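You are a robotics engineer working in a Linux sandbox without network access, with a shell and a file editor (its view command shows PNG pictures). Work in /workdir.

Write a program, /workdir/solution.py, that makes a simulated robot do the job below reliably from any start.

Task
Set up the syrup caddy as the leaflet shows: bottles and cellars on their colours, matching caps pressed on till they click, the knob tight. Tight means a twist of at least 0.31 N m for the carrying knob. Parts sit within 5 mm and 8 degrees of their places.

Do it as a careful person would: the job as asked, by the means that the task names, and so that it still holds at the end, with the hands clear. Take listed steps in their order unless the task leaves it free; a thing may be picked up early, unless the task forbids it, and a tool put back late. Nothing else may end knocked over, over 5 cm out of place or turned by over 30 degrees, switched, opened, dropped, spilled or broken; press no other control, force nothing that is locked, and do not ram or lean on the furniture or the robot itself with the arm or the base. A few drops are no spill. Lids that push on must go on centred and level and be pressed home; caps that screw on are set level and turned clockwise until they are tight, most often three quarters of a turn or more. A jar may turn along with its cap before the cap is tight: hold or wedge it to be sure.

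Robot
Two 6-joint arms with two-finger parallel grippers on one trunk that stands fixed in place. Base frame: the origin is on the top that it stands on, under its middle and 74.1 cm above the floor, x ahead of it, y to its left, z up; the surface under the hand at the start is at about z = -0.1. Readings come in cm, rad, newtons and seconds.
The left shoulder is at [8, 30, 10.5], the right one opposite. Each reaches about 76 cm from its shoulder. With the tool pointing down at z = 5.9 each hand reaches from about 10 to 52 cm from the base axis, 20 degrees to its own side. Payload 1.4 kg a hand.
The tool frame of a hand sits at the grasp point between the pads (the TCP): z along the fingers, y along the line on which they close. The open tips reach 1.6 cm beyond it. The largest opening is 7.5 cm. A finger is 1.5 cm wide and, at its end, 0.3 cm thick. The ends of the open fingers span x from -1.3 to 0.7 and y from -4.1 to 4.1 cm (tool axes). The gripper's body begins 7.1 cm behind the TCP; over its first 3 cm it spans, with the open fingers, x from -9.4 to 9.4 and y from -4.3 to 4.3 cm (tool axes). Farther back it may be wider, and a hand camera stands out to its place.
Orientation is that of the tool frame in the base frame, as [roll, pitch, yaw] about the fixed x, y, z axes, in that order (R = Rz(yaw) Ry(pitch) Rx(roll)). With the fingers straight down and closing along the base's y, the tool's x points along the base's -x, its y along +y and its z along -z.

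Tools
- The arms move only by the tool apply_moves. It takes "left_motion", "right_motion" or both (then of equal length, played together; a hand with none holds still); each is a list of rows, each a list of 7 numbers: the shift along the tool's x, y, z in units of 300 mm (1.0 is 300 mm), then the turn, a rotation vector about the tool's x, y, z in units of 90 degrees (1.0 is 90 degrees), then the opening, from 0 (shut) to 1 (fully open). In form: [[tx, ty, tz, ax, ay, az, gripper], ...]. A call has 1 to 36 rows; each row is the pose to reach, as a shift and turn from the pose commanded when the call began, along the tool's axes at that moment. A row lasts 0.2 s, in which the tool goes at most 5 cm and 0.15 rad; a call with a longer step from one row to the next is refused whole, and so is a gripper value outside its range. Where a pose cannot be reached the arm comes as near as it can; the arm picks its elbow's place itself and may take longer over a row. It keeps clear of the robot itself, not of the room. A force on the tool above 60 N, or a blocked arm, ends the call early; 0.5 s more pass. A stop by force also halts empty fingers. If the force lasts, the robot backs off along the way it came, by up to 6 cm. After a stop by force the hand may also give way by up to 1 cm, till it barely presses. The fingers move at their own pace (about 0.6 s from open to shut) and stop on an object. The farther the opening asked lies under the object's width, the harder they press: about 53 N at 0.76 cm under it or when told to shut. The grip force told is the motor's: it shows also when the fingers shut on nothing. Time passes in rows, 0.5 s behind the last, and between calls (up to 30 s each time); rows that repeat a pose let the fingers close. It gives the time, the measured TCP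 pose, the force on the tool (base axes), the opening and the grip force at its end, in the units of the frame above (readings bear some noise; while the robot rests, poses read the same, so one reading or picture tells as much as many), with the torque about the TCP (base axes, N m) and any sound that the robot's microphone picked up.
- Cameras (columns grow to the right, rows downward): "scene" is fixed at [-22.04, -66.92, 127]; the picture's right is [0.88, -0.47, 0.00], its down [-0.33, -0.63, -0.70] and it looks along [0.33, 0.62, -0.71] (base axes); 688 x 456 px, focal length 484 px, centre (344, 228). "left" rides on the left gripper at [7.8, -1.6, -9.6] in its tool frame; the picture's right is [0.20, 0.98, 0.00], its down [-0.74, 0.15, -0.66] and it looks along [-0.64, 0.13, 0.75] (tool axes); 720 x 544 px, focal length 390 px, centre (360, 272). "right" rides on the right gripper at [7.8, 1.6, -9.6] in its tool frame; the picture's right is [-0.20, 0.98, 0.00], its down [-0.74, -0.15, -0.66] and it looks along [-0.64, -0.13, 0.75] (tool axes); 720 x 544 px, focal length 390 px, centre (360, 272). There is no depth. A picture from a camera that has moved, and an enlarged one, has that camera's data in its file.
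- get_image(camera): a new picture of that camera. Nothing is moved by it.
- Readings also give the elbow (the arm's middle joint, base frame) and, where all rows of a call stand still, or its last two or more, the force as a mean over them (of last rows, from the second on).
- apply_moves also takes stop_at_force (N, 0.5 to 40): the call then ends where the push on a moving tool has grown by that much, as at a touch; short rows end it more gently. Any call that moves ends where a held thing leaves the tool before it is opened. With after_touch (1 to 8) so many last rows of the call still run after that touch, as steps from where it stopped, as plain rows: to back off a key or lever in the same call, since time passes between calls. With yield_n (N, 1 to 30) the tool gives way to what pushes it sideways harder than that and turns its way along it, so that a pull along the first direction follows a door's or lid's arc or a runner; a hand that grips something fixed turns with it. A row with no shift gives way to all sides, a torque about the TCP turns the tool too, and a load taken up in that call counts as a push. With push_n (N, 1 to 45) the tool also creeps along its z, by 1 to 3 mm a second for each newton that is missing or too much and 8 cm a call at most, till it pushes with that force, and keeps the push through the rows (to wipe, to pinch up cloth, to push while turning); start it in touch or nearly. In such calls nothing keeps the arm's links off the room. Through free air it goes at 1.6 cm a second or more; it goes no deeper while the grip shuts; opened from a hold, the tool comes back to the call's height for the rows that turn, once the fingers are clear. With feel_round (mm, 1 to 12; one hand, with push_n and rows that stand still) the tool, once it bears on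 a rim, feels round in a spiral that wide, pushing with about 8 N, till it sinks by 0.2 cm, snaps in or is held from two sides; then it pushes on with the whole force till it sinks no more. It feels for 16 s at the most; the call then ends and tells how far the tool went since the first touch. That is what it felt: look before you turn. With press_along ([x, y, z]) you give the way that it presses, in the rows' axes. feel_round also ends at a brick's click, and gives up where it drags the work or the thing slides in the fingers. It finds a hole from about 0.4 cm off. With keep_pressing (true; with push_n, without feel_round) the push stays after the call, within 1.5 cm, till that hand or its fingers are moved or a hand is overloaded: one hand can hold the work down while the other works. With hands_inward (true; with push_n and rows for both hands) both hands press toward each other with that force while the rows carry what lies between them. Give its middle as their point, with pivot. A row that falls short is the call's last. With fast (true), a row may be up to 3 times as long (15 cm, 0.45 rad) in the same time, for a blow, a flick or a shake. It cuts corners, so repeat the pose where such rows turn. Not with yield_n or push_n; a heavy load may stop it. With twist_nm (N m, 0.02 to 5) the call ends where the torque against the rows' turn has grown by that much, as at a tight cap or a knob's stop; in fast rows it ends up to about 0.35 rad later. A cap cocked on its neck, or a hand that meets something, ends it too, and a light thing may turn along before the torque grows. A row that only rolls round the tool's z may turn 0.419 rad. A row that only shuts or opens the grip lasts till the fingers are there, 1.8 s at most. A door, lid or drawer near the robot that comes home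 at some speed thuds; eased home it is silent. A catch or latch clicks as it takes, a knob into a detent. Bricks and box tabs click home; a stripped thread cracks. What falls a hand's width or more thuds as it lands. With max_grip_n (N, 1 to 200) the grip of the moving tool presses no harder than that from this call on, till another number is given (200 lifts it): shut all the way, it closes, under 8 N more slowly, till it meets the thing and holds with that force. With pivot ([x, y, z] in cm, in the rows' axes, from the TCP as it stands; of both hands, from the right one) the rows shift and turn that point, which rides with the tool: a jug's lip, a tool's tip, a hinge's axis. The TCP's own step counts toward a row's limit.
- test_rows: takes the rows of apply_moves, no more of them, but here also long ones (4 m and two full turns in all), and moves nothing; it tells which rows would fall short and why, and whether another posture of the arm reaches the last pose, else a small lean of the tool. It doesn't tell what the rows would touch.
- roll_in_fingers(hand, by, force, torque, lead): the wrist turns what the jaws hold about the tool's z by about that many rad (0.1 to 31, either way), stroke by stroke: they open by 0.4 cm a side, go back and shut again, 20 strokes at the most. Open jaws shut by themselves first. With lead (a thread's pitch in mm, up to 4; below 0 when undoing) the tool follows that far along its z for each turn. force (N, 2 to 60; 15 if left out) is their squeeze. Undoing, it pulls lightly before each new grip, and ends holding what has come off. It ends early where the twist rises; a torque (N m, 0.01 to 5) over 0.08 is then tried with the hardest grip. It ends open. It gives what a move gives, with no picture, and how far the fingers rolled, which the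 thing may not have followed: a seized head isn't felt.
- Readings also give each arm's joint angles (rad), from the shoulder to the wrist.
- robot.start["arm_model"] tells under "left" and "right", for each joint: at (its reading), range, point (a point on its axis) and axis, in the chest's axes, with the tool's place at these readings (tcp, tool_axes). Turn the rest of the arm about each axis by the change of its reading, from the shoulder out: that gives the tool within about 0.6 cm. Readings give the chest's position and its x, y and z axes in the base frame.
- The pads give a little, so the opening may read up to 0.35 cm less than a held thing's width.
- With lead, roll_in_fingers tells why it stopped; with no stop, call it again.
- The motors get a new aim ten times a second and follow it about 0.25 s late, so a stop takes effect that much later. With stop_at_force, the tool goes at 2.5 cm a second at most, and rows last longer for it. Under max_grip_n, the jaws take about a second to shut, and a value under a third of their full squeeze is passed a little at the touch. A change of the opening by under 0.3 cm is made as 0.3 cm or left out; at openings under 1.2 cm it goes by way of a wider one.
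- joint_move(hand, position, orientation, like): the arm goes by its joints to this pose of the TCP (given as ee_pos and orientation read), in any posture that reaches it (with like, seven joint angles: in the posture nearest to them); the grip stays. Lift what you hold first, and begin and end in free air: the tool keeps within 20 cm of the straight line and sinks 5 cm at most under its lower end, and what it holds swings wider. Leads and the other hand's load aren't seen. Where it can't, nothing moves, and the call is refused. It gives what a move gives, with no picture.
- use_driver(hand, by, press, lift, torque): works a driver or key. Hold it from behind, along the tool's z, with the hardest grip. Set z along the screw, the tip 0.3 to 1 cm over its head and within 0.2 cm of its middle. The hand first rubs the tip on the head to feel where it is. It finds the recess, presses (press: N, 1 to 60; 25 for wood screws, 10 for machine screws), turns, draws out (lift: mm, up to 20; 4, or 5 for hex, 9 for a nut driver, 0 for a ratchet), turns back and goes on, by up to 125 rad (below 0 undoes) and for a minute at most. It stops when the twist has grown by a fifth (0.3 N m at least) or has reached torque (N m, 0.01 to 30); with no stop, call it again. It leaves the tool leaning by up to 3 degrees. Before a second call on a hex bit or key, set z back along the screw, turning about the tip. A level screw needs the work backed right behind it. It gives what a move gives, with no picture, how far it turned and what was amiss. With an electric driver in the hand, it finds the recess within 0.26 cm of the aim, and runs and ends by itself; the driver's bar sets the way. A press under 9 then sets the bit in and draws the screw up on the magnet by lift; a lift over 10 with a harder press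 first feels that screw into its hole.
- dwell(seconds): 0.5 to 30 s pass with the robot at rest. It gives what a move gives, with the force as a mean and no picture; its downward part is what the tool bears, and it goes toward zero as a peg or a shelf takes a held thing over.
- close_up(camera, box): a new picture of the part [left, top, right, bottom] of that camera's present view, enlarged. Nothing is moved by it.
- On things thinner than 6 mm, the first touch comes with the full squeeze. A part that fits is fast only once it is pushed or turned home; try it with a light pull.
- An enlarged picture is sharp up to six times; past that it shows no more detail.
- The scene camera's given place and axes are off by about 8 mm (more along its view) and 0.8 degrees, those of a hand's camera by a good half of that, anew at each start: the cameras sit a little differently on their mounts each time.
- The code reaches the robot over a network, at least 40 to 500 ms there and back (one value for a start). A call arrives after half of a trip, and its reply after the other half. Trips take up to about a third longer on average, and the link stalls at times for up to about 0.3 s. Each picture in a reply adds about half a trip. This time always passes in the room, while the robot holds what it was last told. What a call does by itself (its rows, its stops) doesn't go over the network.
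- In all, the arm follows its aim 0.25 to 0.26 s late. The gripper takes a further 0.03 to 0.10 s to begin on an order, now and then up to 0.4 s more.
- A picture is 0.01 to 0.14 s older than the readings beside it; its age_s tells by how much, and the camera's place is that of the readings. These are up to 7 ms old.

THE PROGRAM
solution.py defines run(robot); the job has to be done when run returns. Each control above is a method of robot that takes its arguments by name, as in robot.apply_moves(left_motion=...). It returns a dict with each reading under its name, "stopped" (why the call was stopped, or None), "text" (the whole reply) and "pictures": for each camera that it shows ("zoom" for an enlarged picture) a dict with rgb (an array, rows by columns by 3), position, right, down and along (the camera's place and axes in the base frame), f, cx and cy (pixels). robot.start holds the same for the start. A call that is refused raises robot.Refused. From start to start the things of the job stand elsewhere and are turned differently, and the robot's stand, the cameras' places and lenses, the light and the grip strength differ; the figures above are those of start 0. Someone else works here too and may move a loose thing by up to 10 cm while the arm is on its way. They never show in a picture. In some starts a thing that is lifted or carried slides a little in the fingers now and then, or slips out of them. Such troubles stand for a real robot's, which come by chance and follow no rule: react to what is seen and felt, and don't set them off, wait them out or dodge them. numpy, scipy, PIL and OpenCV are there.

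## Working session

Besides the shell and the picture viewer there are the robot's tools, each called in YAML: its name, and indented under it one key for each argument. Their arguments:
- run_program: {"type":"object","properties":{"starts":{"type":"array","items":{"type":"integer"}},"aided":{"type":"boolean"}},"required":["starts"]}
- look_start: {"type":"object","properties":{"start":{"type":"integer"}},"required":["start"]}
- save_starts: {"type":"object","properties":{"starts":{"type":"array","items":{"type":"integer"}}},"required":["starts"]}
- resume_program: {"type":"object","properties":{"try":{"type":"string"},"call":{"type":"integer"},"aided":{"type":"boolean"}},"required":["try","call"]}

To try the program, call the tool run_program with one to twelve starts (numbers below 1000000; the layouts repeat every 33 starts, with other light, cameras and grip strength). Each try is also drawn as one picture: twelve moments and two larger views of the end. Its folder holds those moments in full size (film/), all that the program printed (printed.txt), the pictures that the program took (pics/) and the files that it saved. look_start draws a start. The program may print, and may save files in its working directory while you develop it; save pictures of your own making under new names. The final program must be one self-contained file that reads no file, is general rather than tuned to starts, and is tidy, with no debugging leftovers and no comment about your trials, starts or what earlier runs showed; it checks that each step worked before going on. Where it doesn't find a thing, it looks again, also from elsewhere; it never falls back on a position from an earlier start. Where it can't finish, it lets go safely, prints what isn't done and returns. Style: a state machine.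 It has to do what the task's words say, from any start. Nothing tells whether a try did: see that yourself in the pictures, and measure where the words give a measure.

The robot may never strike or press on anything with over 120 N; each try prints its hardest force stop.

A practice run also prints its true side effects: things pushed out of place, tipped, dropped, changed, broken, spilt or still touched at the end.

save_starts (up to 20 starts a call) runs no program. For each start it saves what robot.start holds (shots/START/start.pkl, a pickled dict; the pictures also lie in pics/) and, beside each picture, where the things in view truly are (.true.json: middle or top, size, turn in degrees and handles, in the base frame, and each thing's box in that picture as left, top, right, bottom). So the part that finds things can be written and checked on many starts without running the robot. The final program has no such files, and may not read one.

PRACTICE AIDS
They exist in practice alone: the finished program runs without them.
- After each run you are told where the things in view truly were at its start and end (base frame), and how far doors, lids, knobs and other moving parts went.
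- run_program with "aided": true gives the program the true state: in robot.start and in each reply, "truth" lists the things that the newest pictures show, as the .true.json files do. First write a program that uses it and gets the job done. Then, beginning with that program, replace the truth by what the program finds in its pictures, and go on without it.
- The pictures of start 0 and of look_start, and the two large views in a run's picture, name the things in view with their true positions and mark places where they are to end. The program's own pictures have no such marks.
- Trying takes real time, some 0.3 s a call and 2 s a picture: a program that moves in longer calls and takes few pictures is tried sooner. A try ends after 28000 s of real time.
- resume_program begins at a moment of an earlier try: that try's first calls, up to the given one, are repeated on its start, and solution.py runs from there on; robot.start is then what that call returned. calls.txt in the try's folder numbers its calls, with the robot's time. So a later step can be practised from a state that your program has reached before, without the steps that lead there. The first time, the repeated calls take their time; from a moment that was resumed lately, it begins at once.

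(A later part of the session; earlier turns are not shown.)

run_program:
  starts: [0,1,2,4,5,7,9,10,11,13,14,15]
  aided: true

```text
start 0: the program ran to its end; ended at 2266 s after 1281 calls; force stops 0; side effects: none; picture: runs/021_start0/film.png
truly, at the start (base frame, cm): syrup caddy base middle [25.6, 1.6, 7.2], turned 27.0 degrees; maple syrup bottle middle [45.4, 19.2, 5.1], turned -89.0 degrees; cherry syrup bottle middle [45.1, 33.2, 5.1], turned -89.0 degrees; blueberry syrup bottle middle [45.2, 26.2, 5.1], turned -89.0 degrees; apple syrup bottle middle [38.9, 29.5, 5.1], turned -89.0 degrees; small salt cellar middle [25.0, 35.2, 4.0], turned -60.0 degrees; small pepper cellar middle [38.5, 35.6, 4.0], turned -45.0 degrees; guide plate middle [43.3, -23.8, 2.8], turned -86.0 degrees; hotcake sign middle [26.4, -29.6, 4.1], turned -86.0 degrees; yellow pour cap middle [33.1, 32.9, 2.0], turned -89.0 degrees; red pour cap middle [33.4, 18.9, 2.0], turned -89.0 degrees; blue pour cap middle [25.3, 24.9, 2.0], turned 60.0 degrees; green pour cap middle [24.7, 18.2, 2.0], turned 149.0 degrees; carrying knob middle [32.5, -31.1, 2.3], turned -86.0 degrees; grey drying tray middle [36.2, 26.0, 0.5], turned -89.0 degrees; brown drying tray middle [36.5, -24.3, 0.7], turned -86.0 degrees
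truly, at the end (base frame, cm): syrup caddy base middle [25.5, 1.7, 7.2], turned 14.0 degrees; maple syrup bottle middle [45.4, 19.2, 5.1], turned -89.0 degrees; cherry syrup bottle middle [45.1, 33.2, 5.1], turned -89.0 degrees; blueberry syrup bottle middle [45.2, 26.2, 5.1], turned -89.0 degrees; apple syrup bottle middle [38.7, 29.0, 5.1], turned -103.0 degrees; small salt cellar middle [26.8, -2.8, 4.8], turned -121.0 degrees; small pepper cellar middle [24.7, 4.9, 4.8], turned 179.0 degrees; guide plate middle [25.7, 0.9, 5.3], turned -166.0 degrees; long spacer middle [25.8, 0.8, 10.0], turned -167.0 degrees; hotcake sign middle [26.4, -29.6, 4.1], turned -86.0 degrees; yellow pour cap middle [33.1, 32.9, 2.0], turned -89.0 degrees; red pour cap middle [33.4, 18.9, 2.0], turned -89.0 degrees; blue pour cap middle [25.3, 24.9, 2.0], turned 60.0 degrees; green pour cap middle [24.7, 18.2, 2.0], turned 149.0 degrees; carrying knob middle [25.7, 0.9, 15.0], turned -5.0 degrees; teal t-shirt middle [29.9, -48.3, 2.1], its own corners (two of the hem, then the upper outer ends) [[27.5, -43.4, 0.2], [30.5, -48.7, 0.1], [23.8, -51.8, 0.0], [41.3, -43.7, 0.1]], the middle of its top edge [33.6, -52.8, 0.1], 22% lying open
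pick: the fingers did not get the short spacer
line_up: the short spacer does not sit in the fingers as it should
line_up: the short spacer does not sit in the fingers as it should
line_up: the short spacer does not sit in the fingers as it should
line_up: the short spacer does not sit in the fingers as it should
line_up: the short spacer does not sit in the fingers as it should
line_up: the short spacer does not sit in the fingers as it should
line_up: the short spacer does not sit in the fingers as it should
The knob is tight: 0.43 N m.
insert: the green bottle does not go in
insert: the green bottle does not go in
insert: the green bottle does not go in
insert: the green bottle does not go in
insert: the green bottle does not go in
insert: the green bottle does not go in
insert: the green bottle does not go in
insert: the green bottle does not go in
insert: the green bottle does not go in
Not done: the green bottle is not in its place.
Not done: the blue bottle is not in its place.
Not done: the red bottle is not in its place.
Not done: the yellow bottle is not in its place.
Not done: the green cap is not in its place.
Not done: the blue cap is not in its place.
Not done: the red cap is not in its place.
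Not done: the yellow cap is not in its place.
Not done: the sign is not in its place.

start 1: the program ran to its end; ended at 490 s after 274 calls; force stops 0; side effects: none; picture: runs/021_start1/film.png
truly, at the start (base frame, cm): syrup caddy base middle [21.2, 6.8, 7.2], turned -3.0 degrees; maple syrup bottle middle [36.2, 27.9, 5.2], turned -84.0 degrees; cherry syrup bottle middle [34.7, 41.8, 5.2], turned -84.0 degrees; blueberry syrup bottle middle [35.5, 34.8, 5.2], turned -84.0 degrees; apple syrup bottle middle [28.8, 37.7, 5.2], turned -84.0 degrees; guide plate middle [38.0, -15.3, 2.9], turned -82.0 degrees; short spacer middle [23.4, -12.1, 1.7], turned 59.0 degrees; long spacer middle [27.5, -19.8, 3.4], turned 127.0 degrees; hotcake sign middle [21.5, -22.2, 4.1], turned -82.0 degrees; yellow pour cap middle [18.5, 27.7, 2.0], turned 82.0 degrees; red pour cap middle [24.3, 26.6, 2.0], turned -84.0 degrees; blue pour cap middle [23.5, 33.6, 2.0], turned -84.0 degrees; green pour cap middle [29.9, 30.2, 2.0], turned -84.0 degrees; grey drying tray middle [26.5, 33.9, 0.5], turned -84.0 degrees; brown drying tray middle [31.3, -16.3, 0.8], turned -82.0 degrees; teal t-shirt middle [26.4, -40.7, 2.2], its own corners (two of the hem, then the upper outer ends) [[23.6, -35.9, 0.3], [27.0, -41.0, 0.1], [20.6, -44.6, 0.1], [37.4, -35.1, 0.1]], the middle of its top edge [30.4, -44.9, 0.2], 22% lying open
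truly, at the end (base frame, cm): syrup caddy base middle [21.7, 12.1, 7.2], turned -3.0 degrees; maple syrup bottle middle [36.2, 27.9, 5.2], turned -84.0 degrees; cherry syrup bottle middle [34.7, 41.8, 5.2], turned -84.0 degrees; blueberry syrup bottle middle [35.5, 34.8, 5.2], turned -84.0 degrees; apple syrup bottle middle [28.8, 37.7, 5.2], turned -84.0 degrees; small salt cellar middle [16.2, 36.8, 4.1], turned -84.0 degrees; guide plate middle [38.0, -15.3, 2.9], turned -82.0 degrees; short spacer middle [32.8, 17.8, 1.3], turned 178.0 degrees; long spacer middle [27.5, -19.8, 3.4], turned 127.0 degrees; hotcake sign middle [21.5, -22.2, 4.1], turned -82.0 degrees; yellow pour cap middle [18.5, 27.7, 2.0], turned 82.0 degrees; red pour cap middle [24.3, 26.6, 2.0], turned -84.0 degrees; blue pour cap middle [23.5, 33.6, 2.0], turned -84.0 degrees; green pour cap middle [29.9, 30.2, 2.0], turned -84.0 degrees; carrying knob middle [26.8, -26.2, 2.3], turned -30.0 degrees; brown drying tray middle [31.3, -16.3, 0.8], turned -82.0 degrees
pick: the fingers did not get the short spacer
pick: the short spacer was not found
pick: the short spacer was not found
pick: the short spacer was not found
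pick: the short spacer was not found
pick: the short spacer was not found
pick: the short spacer was not found
pick: the fingers did not get the short spacer
line_up: the short spacer does not sit in the fingers as it should
Not done: the short spacer is not in its place.
Not done: the guide plate is not in its place.
Not done: the black cellar is not in its place.
Not done: the white cellar is not in its place.
Not done: the long spacer is not in its place.
Not done: the knob is not in its place.
Not done: the green bottle is not in its place.
Not done: the blue bottle is not in its place.
Not done: the red bottle is not in its place.
Not done: the yellow bottle is not in its place.
Not done: the green cap is not in its place.
Not done: the blue cap is not in its place.
Not done: the red cap is not in its place.
Not done: the yellow cap is not in its place.
Not done: the sign is not in its place.

start 2: the program ran to its end; ended at 1180 s after 562 calls; force stops 0; side effects: none; picture: runs/021_start2/film.png
truly, at the start (base frame, cm): syrup caddy base middle [31.9, 7.5, 6.6], turned 12.0 degrees; maple syrup bottle middle [44.2, 25.3, 4.5], turned -85.0 degrees; cherry syrup bottle middle [43.0, 39.2, 4.5], turned -85.0 degrees; blueberry syrup bottle middle [43.6, 32.3, 4.5], turned -85.0 degrees; apple syrup bottle middle [37.0, 35.2, 4.5], turned -85.0 degrees; small salt cellar middle [24.3, 34.6, 3.4], turned -85.0 degrees; small pepper cellar middle [25.0, 26.7, 3.4], turned -85.0 degrees; guide plate middle [45.6, -16.7, 2.2], turned -85.0 degrees; short spacer middle [35.6, -9.1, 1.0], turned -178.0 degrees; yellow pour cap middle [31.1, 38.2, 1.4], turned -85.0 degrees; red pour cap middle [31.0, 24.7, 1.4], turned 176.0 degrees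; blue pour cap middle [31.7, 31.3, 1.4], turned -85.0 degrees; green pour cap middle [38.0, 27.8, 1.4], turned -85.0 degrees; carrying knob middle [27.2, -15.6, 1.7], turned 18.0 degrees; grey drying tray middle [34.7, 31.5, -0.1], turned -85.0 degrees; brown drying tray middle [38.8, -17.3, 0.1], turned -85.0 degrees
truly, at the end (base frame, cm): syrup caddy base middle [31.7, 7.4, 6.6], turned 11.0 degrees; maple syrup bottle middle [26.6, 2.6, 5.3], turned 167.0 degrees; cherry syrup bottle middle [38.3, 4.7, 5.3], turned -83.0 degrees; blueberry syrup bottle middle [25.6, 8.3, 5.3], turned -171.0 degrees; apple syrup bottle middle [37.3, 10.6, 5.3], turned -22.0 degrees; small salt cellar middle [32.5, 2.8, 4.2], turned -142.0 degrees; small pepper cellar middle [31.0, 10.7, 4.2], turned -156.0 degrees; guide plate middle [31.9, 6.6, 4.7], turned 10.0 degrees; long spacer middle [31.8, 6.7, 9.4], turned 51.0 degrees; hotcake sign middle [30.4, 14.1, 4.3], turned -169.0 degrees; yellow pour cap middle [26.6, 2.6, 10.6], turned -141.0 degrees; red pour cap middle [38.3, 4.7, 10.6], turned -145.0 degrees; blue pour cap middle [25.6, 8.3, 10.6], turned -105.0 degrees; green pour cap middle [37.3, 10.6, 10.6], turned -75.0 degrees; carrying knob middle [31.9, 6.6, 14.4], turned 47.0 degrees; teal t-shirt middle [32.9, -43.1, 1.5], its own corners (two of the hem, then the upper outer ends) [[30.2, -38.2, -0.4], [33.6, -43.4, -0.5], [27.1, -46.9, -0.6], [44.0, -37.7, -0.5]], the middle of its top edge [36.8, -47.3, -0.5], 22% lying open
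The knob is tight: 0.55 N m.
The caddy is set up.

start 4: the program ran to its end; ended at 1602 s after 912 calls; force stops 0; side effects: none; picture: runs/021_start4/film.png
truly, at the start (base frame, cm): syrup caddy base middle [26.3, -12.2, 7.1], turned -176.0 degrees; maple syrup bottle middle [39.9, 9.4, 5.0], turned -82.0 degrees; cherry syrup bottle middle [39.7, 22.6, 5.0], turned -79.0 degrees; blueberry syrup bottle middle [38.9, 16.3, 5.0], turned -82.0 degrees; apple syrup bottle middle [32.2, 18.9, 5.0], turned -82.0 degrees; small salt cellar middle [20.7, 20.9, 3.9], turned 113.0 degrees; small pepper cellar middle [22.5, 8.7, 3.9], turned -63.0 degrees; guide plate middle [43.4, -32.5, 2.7], turned -82.0 degrees; short spacer middle [30.1, -24.4, 1.5], turned 32.0 degrees; long spacer middle [33.6, -29.6, 3.3], turned -102.0 degrees; hotcake sign middle [26.9, -39.4, 4.0], turned -82.0 degrees; yellow pour cap middle [26.1, 21.6, 1.9], turned -82.0 degrees; red pour cap middle [28.0, 7.7, 1.9], turned -82.0 degrees; green pour cap middle [33.5, 11.5, 1.9], turned -82.0 degrees; carrying knob middle [30.8, -40.5, 2.2], turned -3.0 degrees; brown drying tray middle [36.7, -33.5, 0.6], turned -82.0 degrees
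truly, at the end (base frame, cm): syrup caddy base middle [26.0, -12.5, 7.1], turned -179.0 degrees; maple syrup bottle middle [31.9, -8.4, 5.8], turned -89.0 degrees; cherry syrup bottle middle [19.8, -8.7, 5.8], turned -115.0 degrees; blueberry syrup bottle middle [32.1, -14.7, 5.8], turned -59.0 degrees; apple syrup bottle middle [20.1, -14.8, 5.8], turned -108.0 degrees; small salt cellar middle [25.8, -7.6, 4.7], turned 46.0 degrees; small pepper cellar middle [26.1, -15.6, 4.7], turned -49.0 degrees; guide plate middle [26.0, -11.7, 5.2], turned 1.0 degrees; short spacer middle [25.9, -11.7, 2.3], turned -88.0 degrees; long spacer middle [26.0, -11.7, 9.8], turned -88.0 degrees; hotcake sign middle [26.2, -19.4, 4.8], turned 2.0 degrees; yellow pour cap middle [31.9, -8.4, 11.1], turned -149.0 degrees; red pour cap middle [19.8, -8.7, 11.1], turned -29.0 degrees; blue pour cap middle [32.1, -14.7, 11.1], turned -139.0 degrees; green pour cap middle [20.1, -14.8, 11.1], turned -101.0 degrees; carrying knob middle [26.0, -11.7, 14.8], turned 40.0 degrees
The knob is tight: 0.53 N m.
insert: the blue bottle jams on its way in
insert: the blue bottle does not go in
insert: the blue bottle does not go in
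insert: the blue bottle jams on its way in
line_up: the blue bottle does not sit in the fingers as it should
line_up: the blue bottle does not sit in the fingers as it should
The caddy is set up.

start 5: the program ran to its end; ended at 1296 s after 630 calls; force stops 0; side effects: none; picture: runs/021_start5/film.png
truly, at the start (base frame, cm): syrup caddy base middle [21.0, 12.6, 6.5], turned -173.0 degrees; maple syrup bottle middle [35.8, 31.8, 4.4], turned -76.0 degrees; cherry syrup bottle middle [32.3, 45.4, 4.4], turned -76.0 degrees; blueberry syrup bottle middle [34.0, 38.6, 4.4], turned -76.0 degrees; apple syrup bottle middle [27.1, 40.4, 4.4], turned -76.0 degrees; small salt cellar middle [14.3, 34.2, 3.3], turned 89.0 degrees; small pepper cellar middle [22.7, 29.7, 3.3], turned 41.0 degrees; guide plate middle [39.7, -4.3, 2.1], turned -79.0 degrees; short spacer middle [26.9, -6.9, 0.9], turned 54.0 degrees; long spacer middle [29.8, -12.5, 2.7], turned -159.0 degrees; hotcake sign middle [28.3, -19.2, 3.4], turned -76.0 degrees; yellow pour cap middle [18.5, 44.1, 1.3], turned 134.0 degrees; red pour cap middle [16.9, 24.7, 1.3], turned -73.0 degrees; blue pour cap middle [12.3, 42.4, 1.3], turned -101.0 degrees; green pour cap middle [19.7, 37.0, 1.3], turned -54.0 degrees; carrying knob middle [34.1, -21.5, 1.6], turned 26.0 degrees
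truly, at the end (base frame, cm): syrup caddy base middle [21.2, 12.6, 6.5], turned -174.0 degrees; apple syrup bottle middle [15.5, 9.8, 5.2], turned 148.0 degrees; small pepper cellar middle [21.3, 9.4, 4.1], turned -3.0 degrees; guide plate middle [21.1, 13.3, 4.6], turned -174.0 degrees; yellow pour cap middle [17.6, 44.3, 1.3], turned 121.0 degrees; red pour cap middle [16.9, 25.1, 1.3], turned -73.0 degrees; blue pour cap middle [12.7, 38.5, 1.3], turned -92.0 degrees; carrying knob middle [21.1, 13.4, 14.3], turned 94.0 degrees; grey drying tray middle [25.3, 36.7, -0.2], turned -76.0 degrees; teal t-shirt middle [35.9, -37.5, 1.4], its own corners (two of the hem, then the upper outer ends) [[32.4, -33.2, -0.5], [36.6, -37.7, -0.6], [30.7, -42.2, -0.7], [46.0, -30.4, -0.6]], the middle of its top edge [40.4, -41.0, -0.6], 22% lying open; red napkin middle [13.4, 61.2, 0.7], its own corners [[9.1, 63.0, -0.7], [7.4, 53.7, 0.6], [15.1, 46.8, -0.6], [22.6, 71.6, -0.7]], 37% lying open; syrup caddy leaflet middle [54.6, 18.6, 12.5], turned -76.0 degrees; brown drying tray middle [37.5, -12.3, 0.0], turned -76.0 degrees
The knob is tight: 0.56 N m.
pick: the fingers did not get the blue cap
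pick: the fingers did not get the blue cap
pick: the fingers did not get the blue cap
pick: the fingers did not get the blue cap
pick: the fingers did not get the blue cap
pick: the fingers did not get the blue cap
pick: the fingers did not get the blue cap
pick: the fingers did not get the blue cap
pick: the fingers did not get the blue cap
Not done: the blue cap is not in its place.
Not done: the red cap is not in its place.
Not done: the yellow cap is not in its place.
Not done: the sign is not in its place.

start 7: the program ran to its end; ended at 1397 s after 658 calls; force stops 0; side effects: none; picture: runs/021_start7/film.png
truly, at the start (base frame, cm): syrup caddy base middle [20.7, -12.0, 6.6], turned -162.0 degrees; maple syrup bottle middle [38.8, 8.2, 4.6], turned -85.0 degrees; cherry syrup bottle middle [39.1, 23.9, 4.6], turned -129.0 degrees; blueberry syrup bottle middle [38.2, 15.2, 4.6], turned -85.0 degrees; apple syrup bottle middle [31.6, 18.1, 4.6], turned -85.0 degrees; small salt cellar middle [18.9, 17.5, 3.5], turned -85.0 degrees; small pepper cellar middle [19.6, 9.6, 3.5], turned -85.0 degrees; guide plate middle [40.2, -33.8, 2.3], turned -85.0 degrees; long spacer middle [29.7, -34.0, 2.8], turned -165.0 degrees; hotcake sign middle [23.4, -39.8, 3.5], turned -85.0 degrees; yellow pour cap middle [25.4, 19.4, 1.4], turned 1.0 degrees; red pour cap middle [26.8, 7.2, 1.4], turned -85.0 degrees; blue pour cap middle [26.2, 14.1, 1.4], turned -85.0 degrees; green pour cap middle [32.5, 10.7, 1.4], turned -85.0 degrees; carrying knob middle [29.5, -41.3, 1.7], turned -85.0 degrees; brown drying tray middle [33.4, -34.4, 0.2], turned -85.0 degrees
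truly, at the end (base frame, cm): syrup caddy base middle [25.5, -10.8, 6.6], turned 162.0 degrees; maple syrup bottle middle [42.3, 13.2, 2.5], turned -78.0 degrees; cherry syrup bottle middle [39.1, 23.9, 4.6], turned -129.0 degrees; blueberry syrup bottle middle [-41.7, 24.5, -72.4], turned 36.0 degrees; apple syrup bottle middle [21.3, -5.2, 5.4], turned -174.0 degrees; small salt cellar middle [27.0, -6.1, 4.3], turned -146.0 degrees; small pepper cellar middle [24.5, -13.9, 4.3], turned -90.0 degrees; guide plate middle [25.8, -10.1, 4.8], turned -19.0 degrees; long spacer middle [25.8, -10.0, 9.4], turned 178.0 degrees; yellow pour cap middle [25.4, 19.4, 1.4], turned 1.0 degrees; red pour cap middle [26.8, 7.2, 1.4], turned -85.0 degrees; blue pour cap middle [26.2, 14.1, 1.4], turned -85.0 degrees; green pour cap middle [32.4, 10.6, 1.4], turned -86.0 degrees; carrying knob middle [25.8, -10.1, 14.4], turned -34.0 degrees; grey drying tray middle [29.2, 14.4, -0.1], turned -85.0 degrees; teal t-shirt middle [27.6, -60.2, 1.6], its own corners (two of the hem, then the upper outer ends) [[24.9, -55.4, -0.3], [28.3, -60.5, -0.5], [21.8, -64.0, -0.5], [38.7, -54.8, -0.5]], the middle of its top edge [31.5, -64.4, -0.4], 22% lying open
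pick: stopped in row 5 (left hand): the held thing left the tool; the commanded pose is now the measured one
screw: the fingers did not get the knob
pick: things are not where they were
screw: the fingers did not get the knob
pick: things are not where they were
The knob is tight: 0.52 N m.
check: the caddy is not where it was
pick: the fingers did not get the blue bottle
line_up: the caddy is not where it was
survey: the caddy was not found again
pick: no hand can take the blue bottle to its place
survey: the caddy was not found again
survey: the caddy was not found again
survey: the caddy was not found again
survey: the caddy was not found again
survey: the caddy was not found again
finish: stopped in row 16 (right hand): the arm was blocked (hand on something outside); the commanded pose is now the measured one
Not done: the blue bottle is not in its place.
Not done: the red bottle is not in its place.
Not done: the yellow bottle is not in its place.
Not done: the green cap is not in its place.
Not done: the blue cap is not in its place.
Not done: the red cap is not in its place.
Not done: the yellow cap is not in its place.
Not done: the sign is not in its place.

start 9: the program ran to its end; ended at 1586 s after 629 calls; force stops 0; side effects: none; picture: runs/021_start9/film.png
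truly, at the start (base frame, cm): syrup caddy base middle [29.5, 5.3, 6.3], turned -85.0 degrees; maple syrup bottle middle [44.5, 23.5, 4.2], turned -85.0 degrees; cherry syrup bottle middle [43.4, 37.5, 4.2], turned -85.0 degrees; blueberry syrup bottle middle [46.2, 31.5, 4.2], turned 9.0 degrees; apple syrup bottle middle [37.0, 38.0, 4.2], turned -79.0 degrees; small salt cellar middle [23.1, 37.7, 3.1], turned 117.0 degrees; small pepper cellar middle [30.1, 30.2, 3.1], turned -98.0 degrees; guide plate middle [45.7, -18.5, 1.9], turned -85.0 degrees; short spacer middle [26.6, -13.8, 0.7], turned -143.0 degrees; long spacer middle [34.4, -19.5, 2.5], turned -85.0 degrees; hotcake sign middle [28.8, -24.4, 3.2], turned -85.0 degrees; yellow pour cap middle [31.4, 36.5, 1.1], turned -85.0 degrees; red pour cap middle [32.5, 22.5, 1.1], turned -85.0 degrees; blue pour cap middle [24.5, 19.7, 1.1], turned 74.0 degrees; green pour cap middle [38.3, 26.0, 1.1], turned -85.0 degrees; carrying knob middle [35.6, -24.6, 1.4], turned 144.0 degrees
truly, at the end (base frame, cm): syrup caddy base middle [29.4, 5.3, 6.3], turned -88.0 degrees; maple syrup bottle middle [36.7, 20.3, 1.7], turned -82.0 degrees; blueberry syrup bottle middle [31.4, 11.3, 5.0], turned -169.0 degrees; apple syrup bottle middle [31.7, -0.5, 5.0], turned -117.0 degrees; small salt cellar middle [24.7, 5.1, 3.9], turned -64.0 degrees; small pepper cellar middle [32.4, 5.3, 3.9], turned -59.0 degrees; guide plate middle [28.6, 5.2, 4.4], turned -88.0 degrees; long spacer middle [28.6, 5.3, 9.1], turned -56.0 degrees; hotcake sign middle [28.8, -24.4, 3.2], turned -85.0 degrees; yellow pour cap middle [31.4, 36.5, 1.1], turned -85.0 degrees; red pour cap middle [31.6, 22.8, 1.1], turned -91.0 degrees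; blue pour cap middle [24.5, 19.7, 1.1], turned 74.0 degrees; green pour cap middle [35.7, 31.0, 1.1], turned -93.0 degrees; carrying knob middle [28.5, 5.2, 14.1], turned -165.0 degrees; teal t-shirt middle [33.0, -44.8, 1.2], its own corners (two of the hem, then the upper outer ends) [[30.2, -40.0, -0.7], [33.6, -45.2, -0.8], [27.1, -48.6, -0.9], [44.1, -39.5, -0.8]], the middle of its top edge [36.8, -49.1, -0.8], 22% lying open; grey drying tray middle [35.0, 29.7, -0.4], turned -85.0 degrees
The knob is tight: 0.54 N m.
pick: stopped in row 5 (left hand): the held thing left the tool; the commanded pose is now the measured one
pick: stopped in row 6 (left hand): the held thing left the tool; the commanded pose is now the measured one
pick: the yellow bottle was not found
pick: the yellow bottle was not found
pick: the yellow bottle was not found
pick: the yellow bottle was not found
pick: the yellow bottle was not found
pick: the yellow bottle was not found
pick: the yellow bottle was not found
pick: the yellow bottle was not found
Not done: the yellow bottle is not in its place.
Not done: the green cap is not in its place.
Not done: the blue cap is not in its place.
Not done: the red cap is not in its place.
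Not done: the yellow cap is not in its place.
Not done: the sign is not in its place.

start 10: the program ran to its end; ended at 1136 s after 575 calls; force stops 0; side effects: none; picture: runs/021_start10/film.png
truly, at the start (base frame, cm): syrup caddy base middle [26.3, 2.9, 6.3], turned -171.0 degrees; maple syrup bottle middle [42.8, 20.4, 4.3], turned -88.0 degrees; cherry syrup bottle middle [42.2, 34.4, 4.3], turned -88.0 degrees; blueberry syrup bottle middle [42.5, 27.4, 4.3], turned -88.0 degrees; apple syrup bottle middle [36.1, 30.7, 4.3], turned -88.0 degrees; small salt cellar middle [23.3, 30.7, 3.2], turned -88.0 degrees; small pepper cellar middle [22.8, 25.2, 3.2], turned 131.0 degrees; guide plate middle [43.0, -19.6, 2.0], turned -89.0 degrees; short spacer middle [25.1, -18.5, 0.8], turned 11.0 degrees; long spacer middle [26.9, -14.0, 2.5], turned -5.0 degrees; hotcake sign middle [25.8, -24.6, 3.2], turned -89.0 degrees; yellow pour cap middle [30.2, 34.0, 1.1], turned -88.0 degrees; red pour cap middle [30.8, 20.0, 1.1], turned -88.0 degrees; blue pour cap middle [29.9, 27.8, 1.1], turned -86.0 degrees; green pour cap middle [36.8, 18.2, 1.1], turned -70.0 degrees; carrying knob middle [31.9, -26.4, 1.4], turned -89.0 degrees
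truly, at the end (base frame, cm): syrup caddy base middle [26.3, 2.8, 6.3], turned -171.0 degrees; maple syrup bottle middle [31.6, 7.4, 5.1], turned -12.0 degrees; cherry syrup bottle middle [19.9, 6.1, 5.1], turned -141.0 degrees; blueberry syrup bottle middle [32.5, 1.5, 5.1], turned -12.0 degrees; apple syrup bottle middle [20.6, 0.0, 5.1], turned 150.0 degrees; small salt cellar middle [25.8, 7.8, 4.0], turned 175.0 degrees; small pepper cellar middle [26.7, -0.4, 4.0], turned 139.0 degrees; guide plate middle [26.2, 3.7, 4.5], turned 7.0 degrees; long spacer middle [26.2, 3.7, 9.1], turned -26.0 degrees; hotcake sign middle [27.4, -4.0, 4.0], turned -171.0 degrees; yellow pour cap middle [31.6, 7.4, 10.3], turned 17.0 degrees; red pour cap middle [19.9, 6.1, 10.3], turned -164.0 degrees; blue pour cap middle [32.5, 1.5, 10.3], turned 163.0 degrees; green pour cap middle [20.6, 0.0, 10.3], turned -105.0 degrees; carrying knob middle [26.2, 3.6, 14.1], turned -25.0 degrees; teal t-shirt middle [30.6, -46.9, 1.3], its own corners (two of the hem, then the upper outer ends) [[28.0, -42.0, -0.6], [31.3, -47.3, -0.7], [24.7, -50.6, -0.8], [41.8, -41.8, -0.8]], the middle of its top edge [34.4, -51.2, -0.7], 22% lying open
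The knob is tight: 0.54 N m.
pick: things are not where they were
The caddy is set up.

start 11: the program ran to its end; ended at 1164 s after 584 calls; force stops 0; side effects: none; picture: runs/021_start11/film.png
truly, at the start (base frame, cm): syrup caddy base middle [30.1, 7.7, 6.9], turned -89.0 degrees; maple syrup bottle middle [45.2, 24.4, 4.9], turned -87.0 degrees; cherry syrup bottle middle [45.8, 39.8, 4.9], turned 137.0 degrees; blueberry syrup bottle middle [47.0, 32.0, 4.9], turned 6.0 degrees; apple syrup bottle middle [38.3, 34.5, 4.9], turned -87.0 degrees; small salt cellar middle [25.6, 34.3, 3.8], turned -87.0 degrees; small pepper cellar middle [24.7, 24.4, 3.8], turned 8.0 degrees; guide plate middle [45.1, -19.1, 2.6], turned -87.0 degrees; short spacer middle [34.1, -21.4, 1.4], turned -146.0 degrees; long spacer middle [26.8, -14.5, 3.1], turned -99.0 degrees; hotcake sign middle [28.1, -24.6, 3.8], turned -87.0 degrees; yellow pour cap middle [25.2, 39.5, 1.7], turned 120.0 degrees; red pour cap middle [33.2, 23.7, 1.7], turned -87.0 degrees; blue pour cap middle [32.8, 30.7, 1.7], turned -87.0 degrees; green pour cap middle [39.0, 27.0, 1.7], turned -87.0 degrees; carrying knob middle [33.6, -12.1, 2.0], turned 88.0 degrees
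truly, at the end (base frame, cm): syrup caddy base middle [30.0, 7.5, 6.9], turned -89.0 degrees; maple syrup bottle middle [25.9, 13.6, 5.7], turned -123.0 degrees; cherry syrup bottle middle [25.9, 1.8, 5.7], turned -149.0 degrees; blueberry syrup bottle middle [32.3, 13.5, 5.7], turned 82.0 degrees; apple syrup bottle middle [32.1, 1.6, 5.7], turned -140.0 degrees; small salt cellar middle [25.2, 7.7, 4.6], turned 116.0 degrees; small pepper cellar middle [33.1, 7.4, 4.6], turned 60.0 degrees; guide plate middle [29.2, 7.5, 5.1], turned -91.0 degrees; long spacer middle [29.2, 7.6, 9.7], turned -41.0 degrees; hotcake sign middle [36.9, 7.6, 4.6], turned 91.0 degrees; yellow pour cap middle [25.9, 13.6, 10.9], turned -75.0 degrees; red pour cap middle [25.9, 1.8, 10.9], turned 15.0 degrees; blue pour cap middle [32.3, 13.5, 10.9], turned -65.0 degrees; green pour cap middle [32.1, 1.6, 10.9], turned -118.0 degrees; carrying knob middle [29.2, 7.5, 14.7], turned 113.0 degrees; teal t-shirt middle [31.9, -43.6, 1.9], its own corners (two of the hem, then the upper outer ends) [[29.3, -38.7, 0.0], [32.5, -44.0, -0.2], [25.9, -47.2, -0.2], [43.2, -38.6, -0.2]], the middle of its top edge [35.7, -48.0, -0.1], 22% lying open
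The knob is tight: 0.57 N m.
The caddy is set up.

start 13: the program ran to its end; ended at 1061 s after 560 calls; force stops 0; side effects: none; picture: runs/021_start13/film.png
truly, at the start (base frame, cm): syrup caddy base middle [32.9, -2.2, 6.5], turned -102.0 degrees; maple syrup bottle middle [47.5, 11.2, 4.4], turned -101.0 degrees; cherry syrup bottle middle [50.2, 25.0, 4.4], turned -101.0 degrees; blueberry syrup bottle middle [48.9, 18.1, 4.4], turned -101.0 degrees; apple syrup bottle middle [43.4, 22.8, 4.4], turned -101.0 degrees; small salt cellar middle [29.9, 25.0, 3.3], turned -96.0 degrees; small pepper cellar middle [27.7, 15.8, 3.3], turned 177.0 degrees; guide plate middle [37.2, -29.5, 2.1], turned -101.0 degrees; short spacer middle [20.0, -20.1, 0.9], turned 134.0 degrees; long spacer middle [24.0, -28.3, 2.7], turned 49.0 degrees; hotcake sign middle [19.4, -30.6, 3.4], turned -101.0 degrees; yellow pour cap middle [38.4, 27.3, 1.3], turned -101.0 degrees; red pour cap middle [35.7, 13.6, 1.3], turned -101.0 degrees; blue pour cap middle [37.1, 20.4, 1.3], turned -101.0 degrees; green pour cap middle [42.2, 15.3, 1.3], turned -101.0 degrees; brown drying tray middle [30.5, -28.2, 0.0], turned -101.0 degrees
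truly, at the end (base frame, cm): syrup caddy base middle [32.9, -2.2, 6.5], turned -102.0 degrees; maple syrup bottle middle [30.5, 4.6, 5.2], turned -129.0 degrees; cherry syrup bottle middle [27.7, -7.2, 5.2], turned -152.0 degrees; blueberry syrup bottle middle [36.5, 3.2, 5.2], turned -129.0 degrees; apple syrup bottle middle [33.7, -8.3, 5.2], turned -136.0 degrees; small salt cellar middle [28.2, -1.0, 4.1], turned 124.0 degrees; small pepper cellar middle [35.8, -2.7, 4.1], turned -142.0 degrees; guide plate middle [32.1, -2.0, 4.6], turned -102.0 degrees; long spacer middle [32.0, -2.0, 9.3], turned 120.0 degrees; hotcake sign middle [39.6, -3.7, 4.2], turned -102.0 degrees; yellow pour cap middle [30.5, 4.6, 10.5], turned -99.0 degrees; red pour cap middle [27.7, -7.2, 10.5], turned -99.0 degrees; blue pour cap middle [36.5, 3.2, 10.5], turned -61.0 degrees; green pour cap middle [33.7, -8.3, 10.5], turned -128.0 degrees; carrying knob middle [32.1, -2.0, 14.3], turned 104.0 degrees; teal t-shirt middle [17.8, -51.4, 1.4], its own corners (two of the hem, then the upper outer ends) [[16.5, -46.0, -0.5], [18.3, -51.9, -0.6], [11.1, -53.4, -0.7], [29.9, -49.3, -0.6]], the middle of its top edge [20.3, -56.5, -0.6], 22% lying open
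The knob is tight: 0.51 N m.
The caddy is set up.

start 14: the program ran to its end; ended at 470 s after 244 calls; force stops 0; side effects: none; picture: runs/021_start14/film.png
truly, at the start (base frame, cm): syrup caddy base middle [41.4, -1.1, 6.3], turned 97.0 degrees; maple syrup bottle middle [47.8, 16.2, 4.3], turned -94.0 degrees; cherry syrup bottle middle [48.8, 30.2, 4.3], turned -94.0 degrees; blueberry syrup bottle middle [48.3, 23.2, 4.3], turned -94.0 degrees; apple syrup bottle middle [42.2, 27.1, 4.3], turned -94.0 degrees; small salt cellar middle [30.8, 27.4, 3.2], turned -161.0 degrees; small pepper cellar middle [30.9, 22.2, 3.2], turned 80.0 degrees; guide plate middle [42.8, -25.5, 2.0], turned -94.0 degrees; long spacer middle [31.5, -24.8, 2.5], turned -94.0 degrees; hotcake sign middle [25.2, -28.8, 3.2], turned -94.0 degrees; yellow pour cap middle [36.8, 31.0, 1.1], turned -94.0 degrees; red pour cap middle [31.6, 15.4, 1.1], turned -92.0 degrees; blue pour cap middle [36.3, 24.0, 1.1], turned -94.0 degrees; green pour cap middle [42.0, 19.6, 1.1], turned -94.0 degrees; carrying knob middle [29.5, -34.3, 1.4], turned 140.0 degrees; grey drying tray middle [39.3, 23.8, -0.4], turned -94.0 degrees
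truly, at the end (base frame, cm): syrup caddy base middle [41.4, -1.1, 6.3], turned 97.0 degrees; maple syrup bottle middle [47.8, 16.2, 4.3], turned -94.0 degrees; cherry syrup bottle middle [48.8, 30.2, 4.3], turned -94.0 degrees; blueberry syrup bottle middle [48.3, 23.2, 4.3], turned -94.0 degrees; apple syrup bottle middle [42.2, 27.1, 4.3], turned -94.0 degrees; small salt cellar middle [30.8, 27.3, 3.2], turned -163.0 degrees; small pepper cellar middle [38.3, -1.5, 4.0], turned -17.0 degrees; guide plate middle [42.2, -1.0, 4.5], turned -85.0 degrees; long spacer middle [31.5, -24.8, 2.5], turned -94.0 degrees; hotcake sign middle [25.2, -28.8, 3.2], turned -94.0 degrees; yellow pour cap middle [36.8, 31.0, 1.1], turned -94.0 degrees; red pour cap middle [31.6, 15.4, 1.1], turned -92.0 degrees; blue pour cap middle [36.3, 24.0, 1.1], turned -94.0 degrees; green pour cap middle [42.0, 19.6, 1.1], turned -94.0 degrees; carrying knob middle [29.5, -34.3, 1.4], turned 140.0 degrees; teal t-shirt middle [26.3, -49.6, 1.2], its own corners (two of the hem, then the upper outer ends) [[24.3, -44.4, -0.6], [26.8, -50.1, -0.8], [19.9, -52.5, -0.8], [38.0, -46.0, -0.8]], the middle of its top edge [29.5, -54.4, -0.8], 22% lying open
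insert: the white cellar jams on its way in
insert: the white cellar jams on its way in
insert: the white cellar jams on its way in
insert: the white cellar jams on its way in
insert: the white cellar jams on its way in
insert: the white cellar jams on its way in
insert: the white cellar jams on its way in
insert: the white cellar jams on its way in
insert: the white cellar jams on its way in
Not done: the white cellar is not in its place.
Not done: the long spacer is not in its place.
Not done: the knob is not in its place.
Not done: the green bottle is not in its place.
Not done: the blue bottle is not in its place.
Not done: the red bottle is not in its place.
Not done: the yellow bottle is not in its place.
Not done: the green cap is not in its place.
Not done: the blue cap is not in its place.
Not done: the red cap is not in its place.
Not done: the yellow cap is not in its place.
Not done: the sign is not in its place.

start 15: the program ran to its end; ended at 1051 s after 555 calls; force stops 0; side effects: none; picture: runs/021_start15/film.png
truly, at the start (base frame, cm): syrup caddy base middle [37.0, 5.9, 6.9], turned -79.0 degrees; maple syrup bottle middle [45.0, 23.1, 4.9], turned -86.0 degrees; cherry syrup bottle middle [44.0, 37.0, 4.9], turned -86.0 degrees; blueberry syrup bottle middle [44.5, 30.1, 4.9], turned -86.0 degrees; apple syrup bottle middle [38.0, 33.1, 4.9], turned -86.0 degrees; small salt cellar middle [26.1, 19.2, 3.8], turned 84.0 degrees; small pepper cellar middle [39.6, 20.2, 3.8], turned -18.0 degrees; guide plate middle [45.2, -19.6, 2.6], turned -86.0 degrees; short spacer middle [31.9, -15.0, 1.4], turned -85.0 degrees; long spacer middle [34.0, -20.3, 3.1], turned -86.0 degrees; hotcake sign middle [28.3, -25.2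, 3.8], turned -86.0 degrees; yellow pour cap middle [32.1, 36.2, 1.7], turned -86.0 degrees; red pour cap middle [25.6, 27.3, 1.7], turned 45.0 degrees; blue pour cap middle [31.7, 30.9, 1.7], turned -166.0 degrees; green pour cap middle [38.8, 25.7, 1.7], turned -86.0 degrees; carrying knob middle [34.4, -26.8, 2.0], turned -86.0 degrees
truly, at the end (base frame, cm): syrup caddy base middle [36.8, 5.8, 6.9], turned -79.0 degrees; maple syrup bottle middle [32.0, 11.2, 5.7], turned -105.0 degrees; cherry syrup bottle middle [34.1, -0.6, 5.7], turned -174.0 degrees; blueberry syrup bottle middle [37.9, 12.0, 5.7], turned 21.0 degrees; apple syrup bottle middle [39.9, 0.4, 5.7], turned -113.0 degrees; small salt cellar middle [32.1, 5.1, 4.6], turned -17.0 degrees; small pepper cellar middle [40.0, 6.3, 4.6], turned 143.0 degrees; guide plate middle [36.0, 5.7, 5.1], turned -79.0 degrees; long spacer middle [35.9, 5.6, 9.7], turned -63.0 degrees; hotcake sign middle [43.6, 7.2, 4.6], turned -79.0 degrees; yellow pour cap middle [32.0, 11.2, 10.9], turned -76.0 degrees; red pour cap middle [34.1, -0.6, 10.9], turned -27.0 degrees; blue pour cap middle [37.9, 12.0, 10.9], turned -171.0 degrees; green pour cap middle [39.9, 0.4, 10.9], turned -120.0 degrees; carrying knob middle [36.0, 5.6, 14.7], turned -28.0 degrees; teal t-shirt middle [32.6, -45.1, 1.9], its own corners (two of the hem, then the upper outer ends) [[29.9, -40.2, 0.0], [33.2, -45.4, -0.2], [26.6, -48.8, -0.2], [43.7, -39.9, -0.2]], the middle of its top edge [36.4, -49.4, -0.1], 22% lying open
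The knob is tight: 0.54 N m.
The caddy is set up.
```

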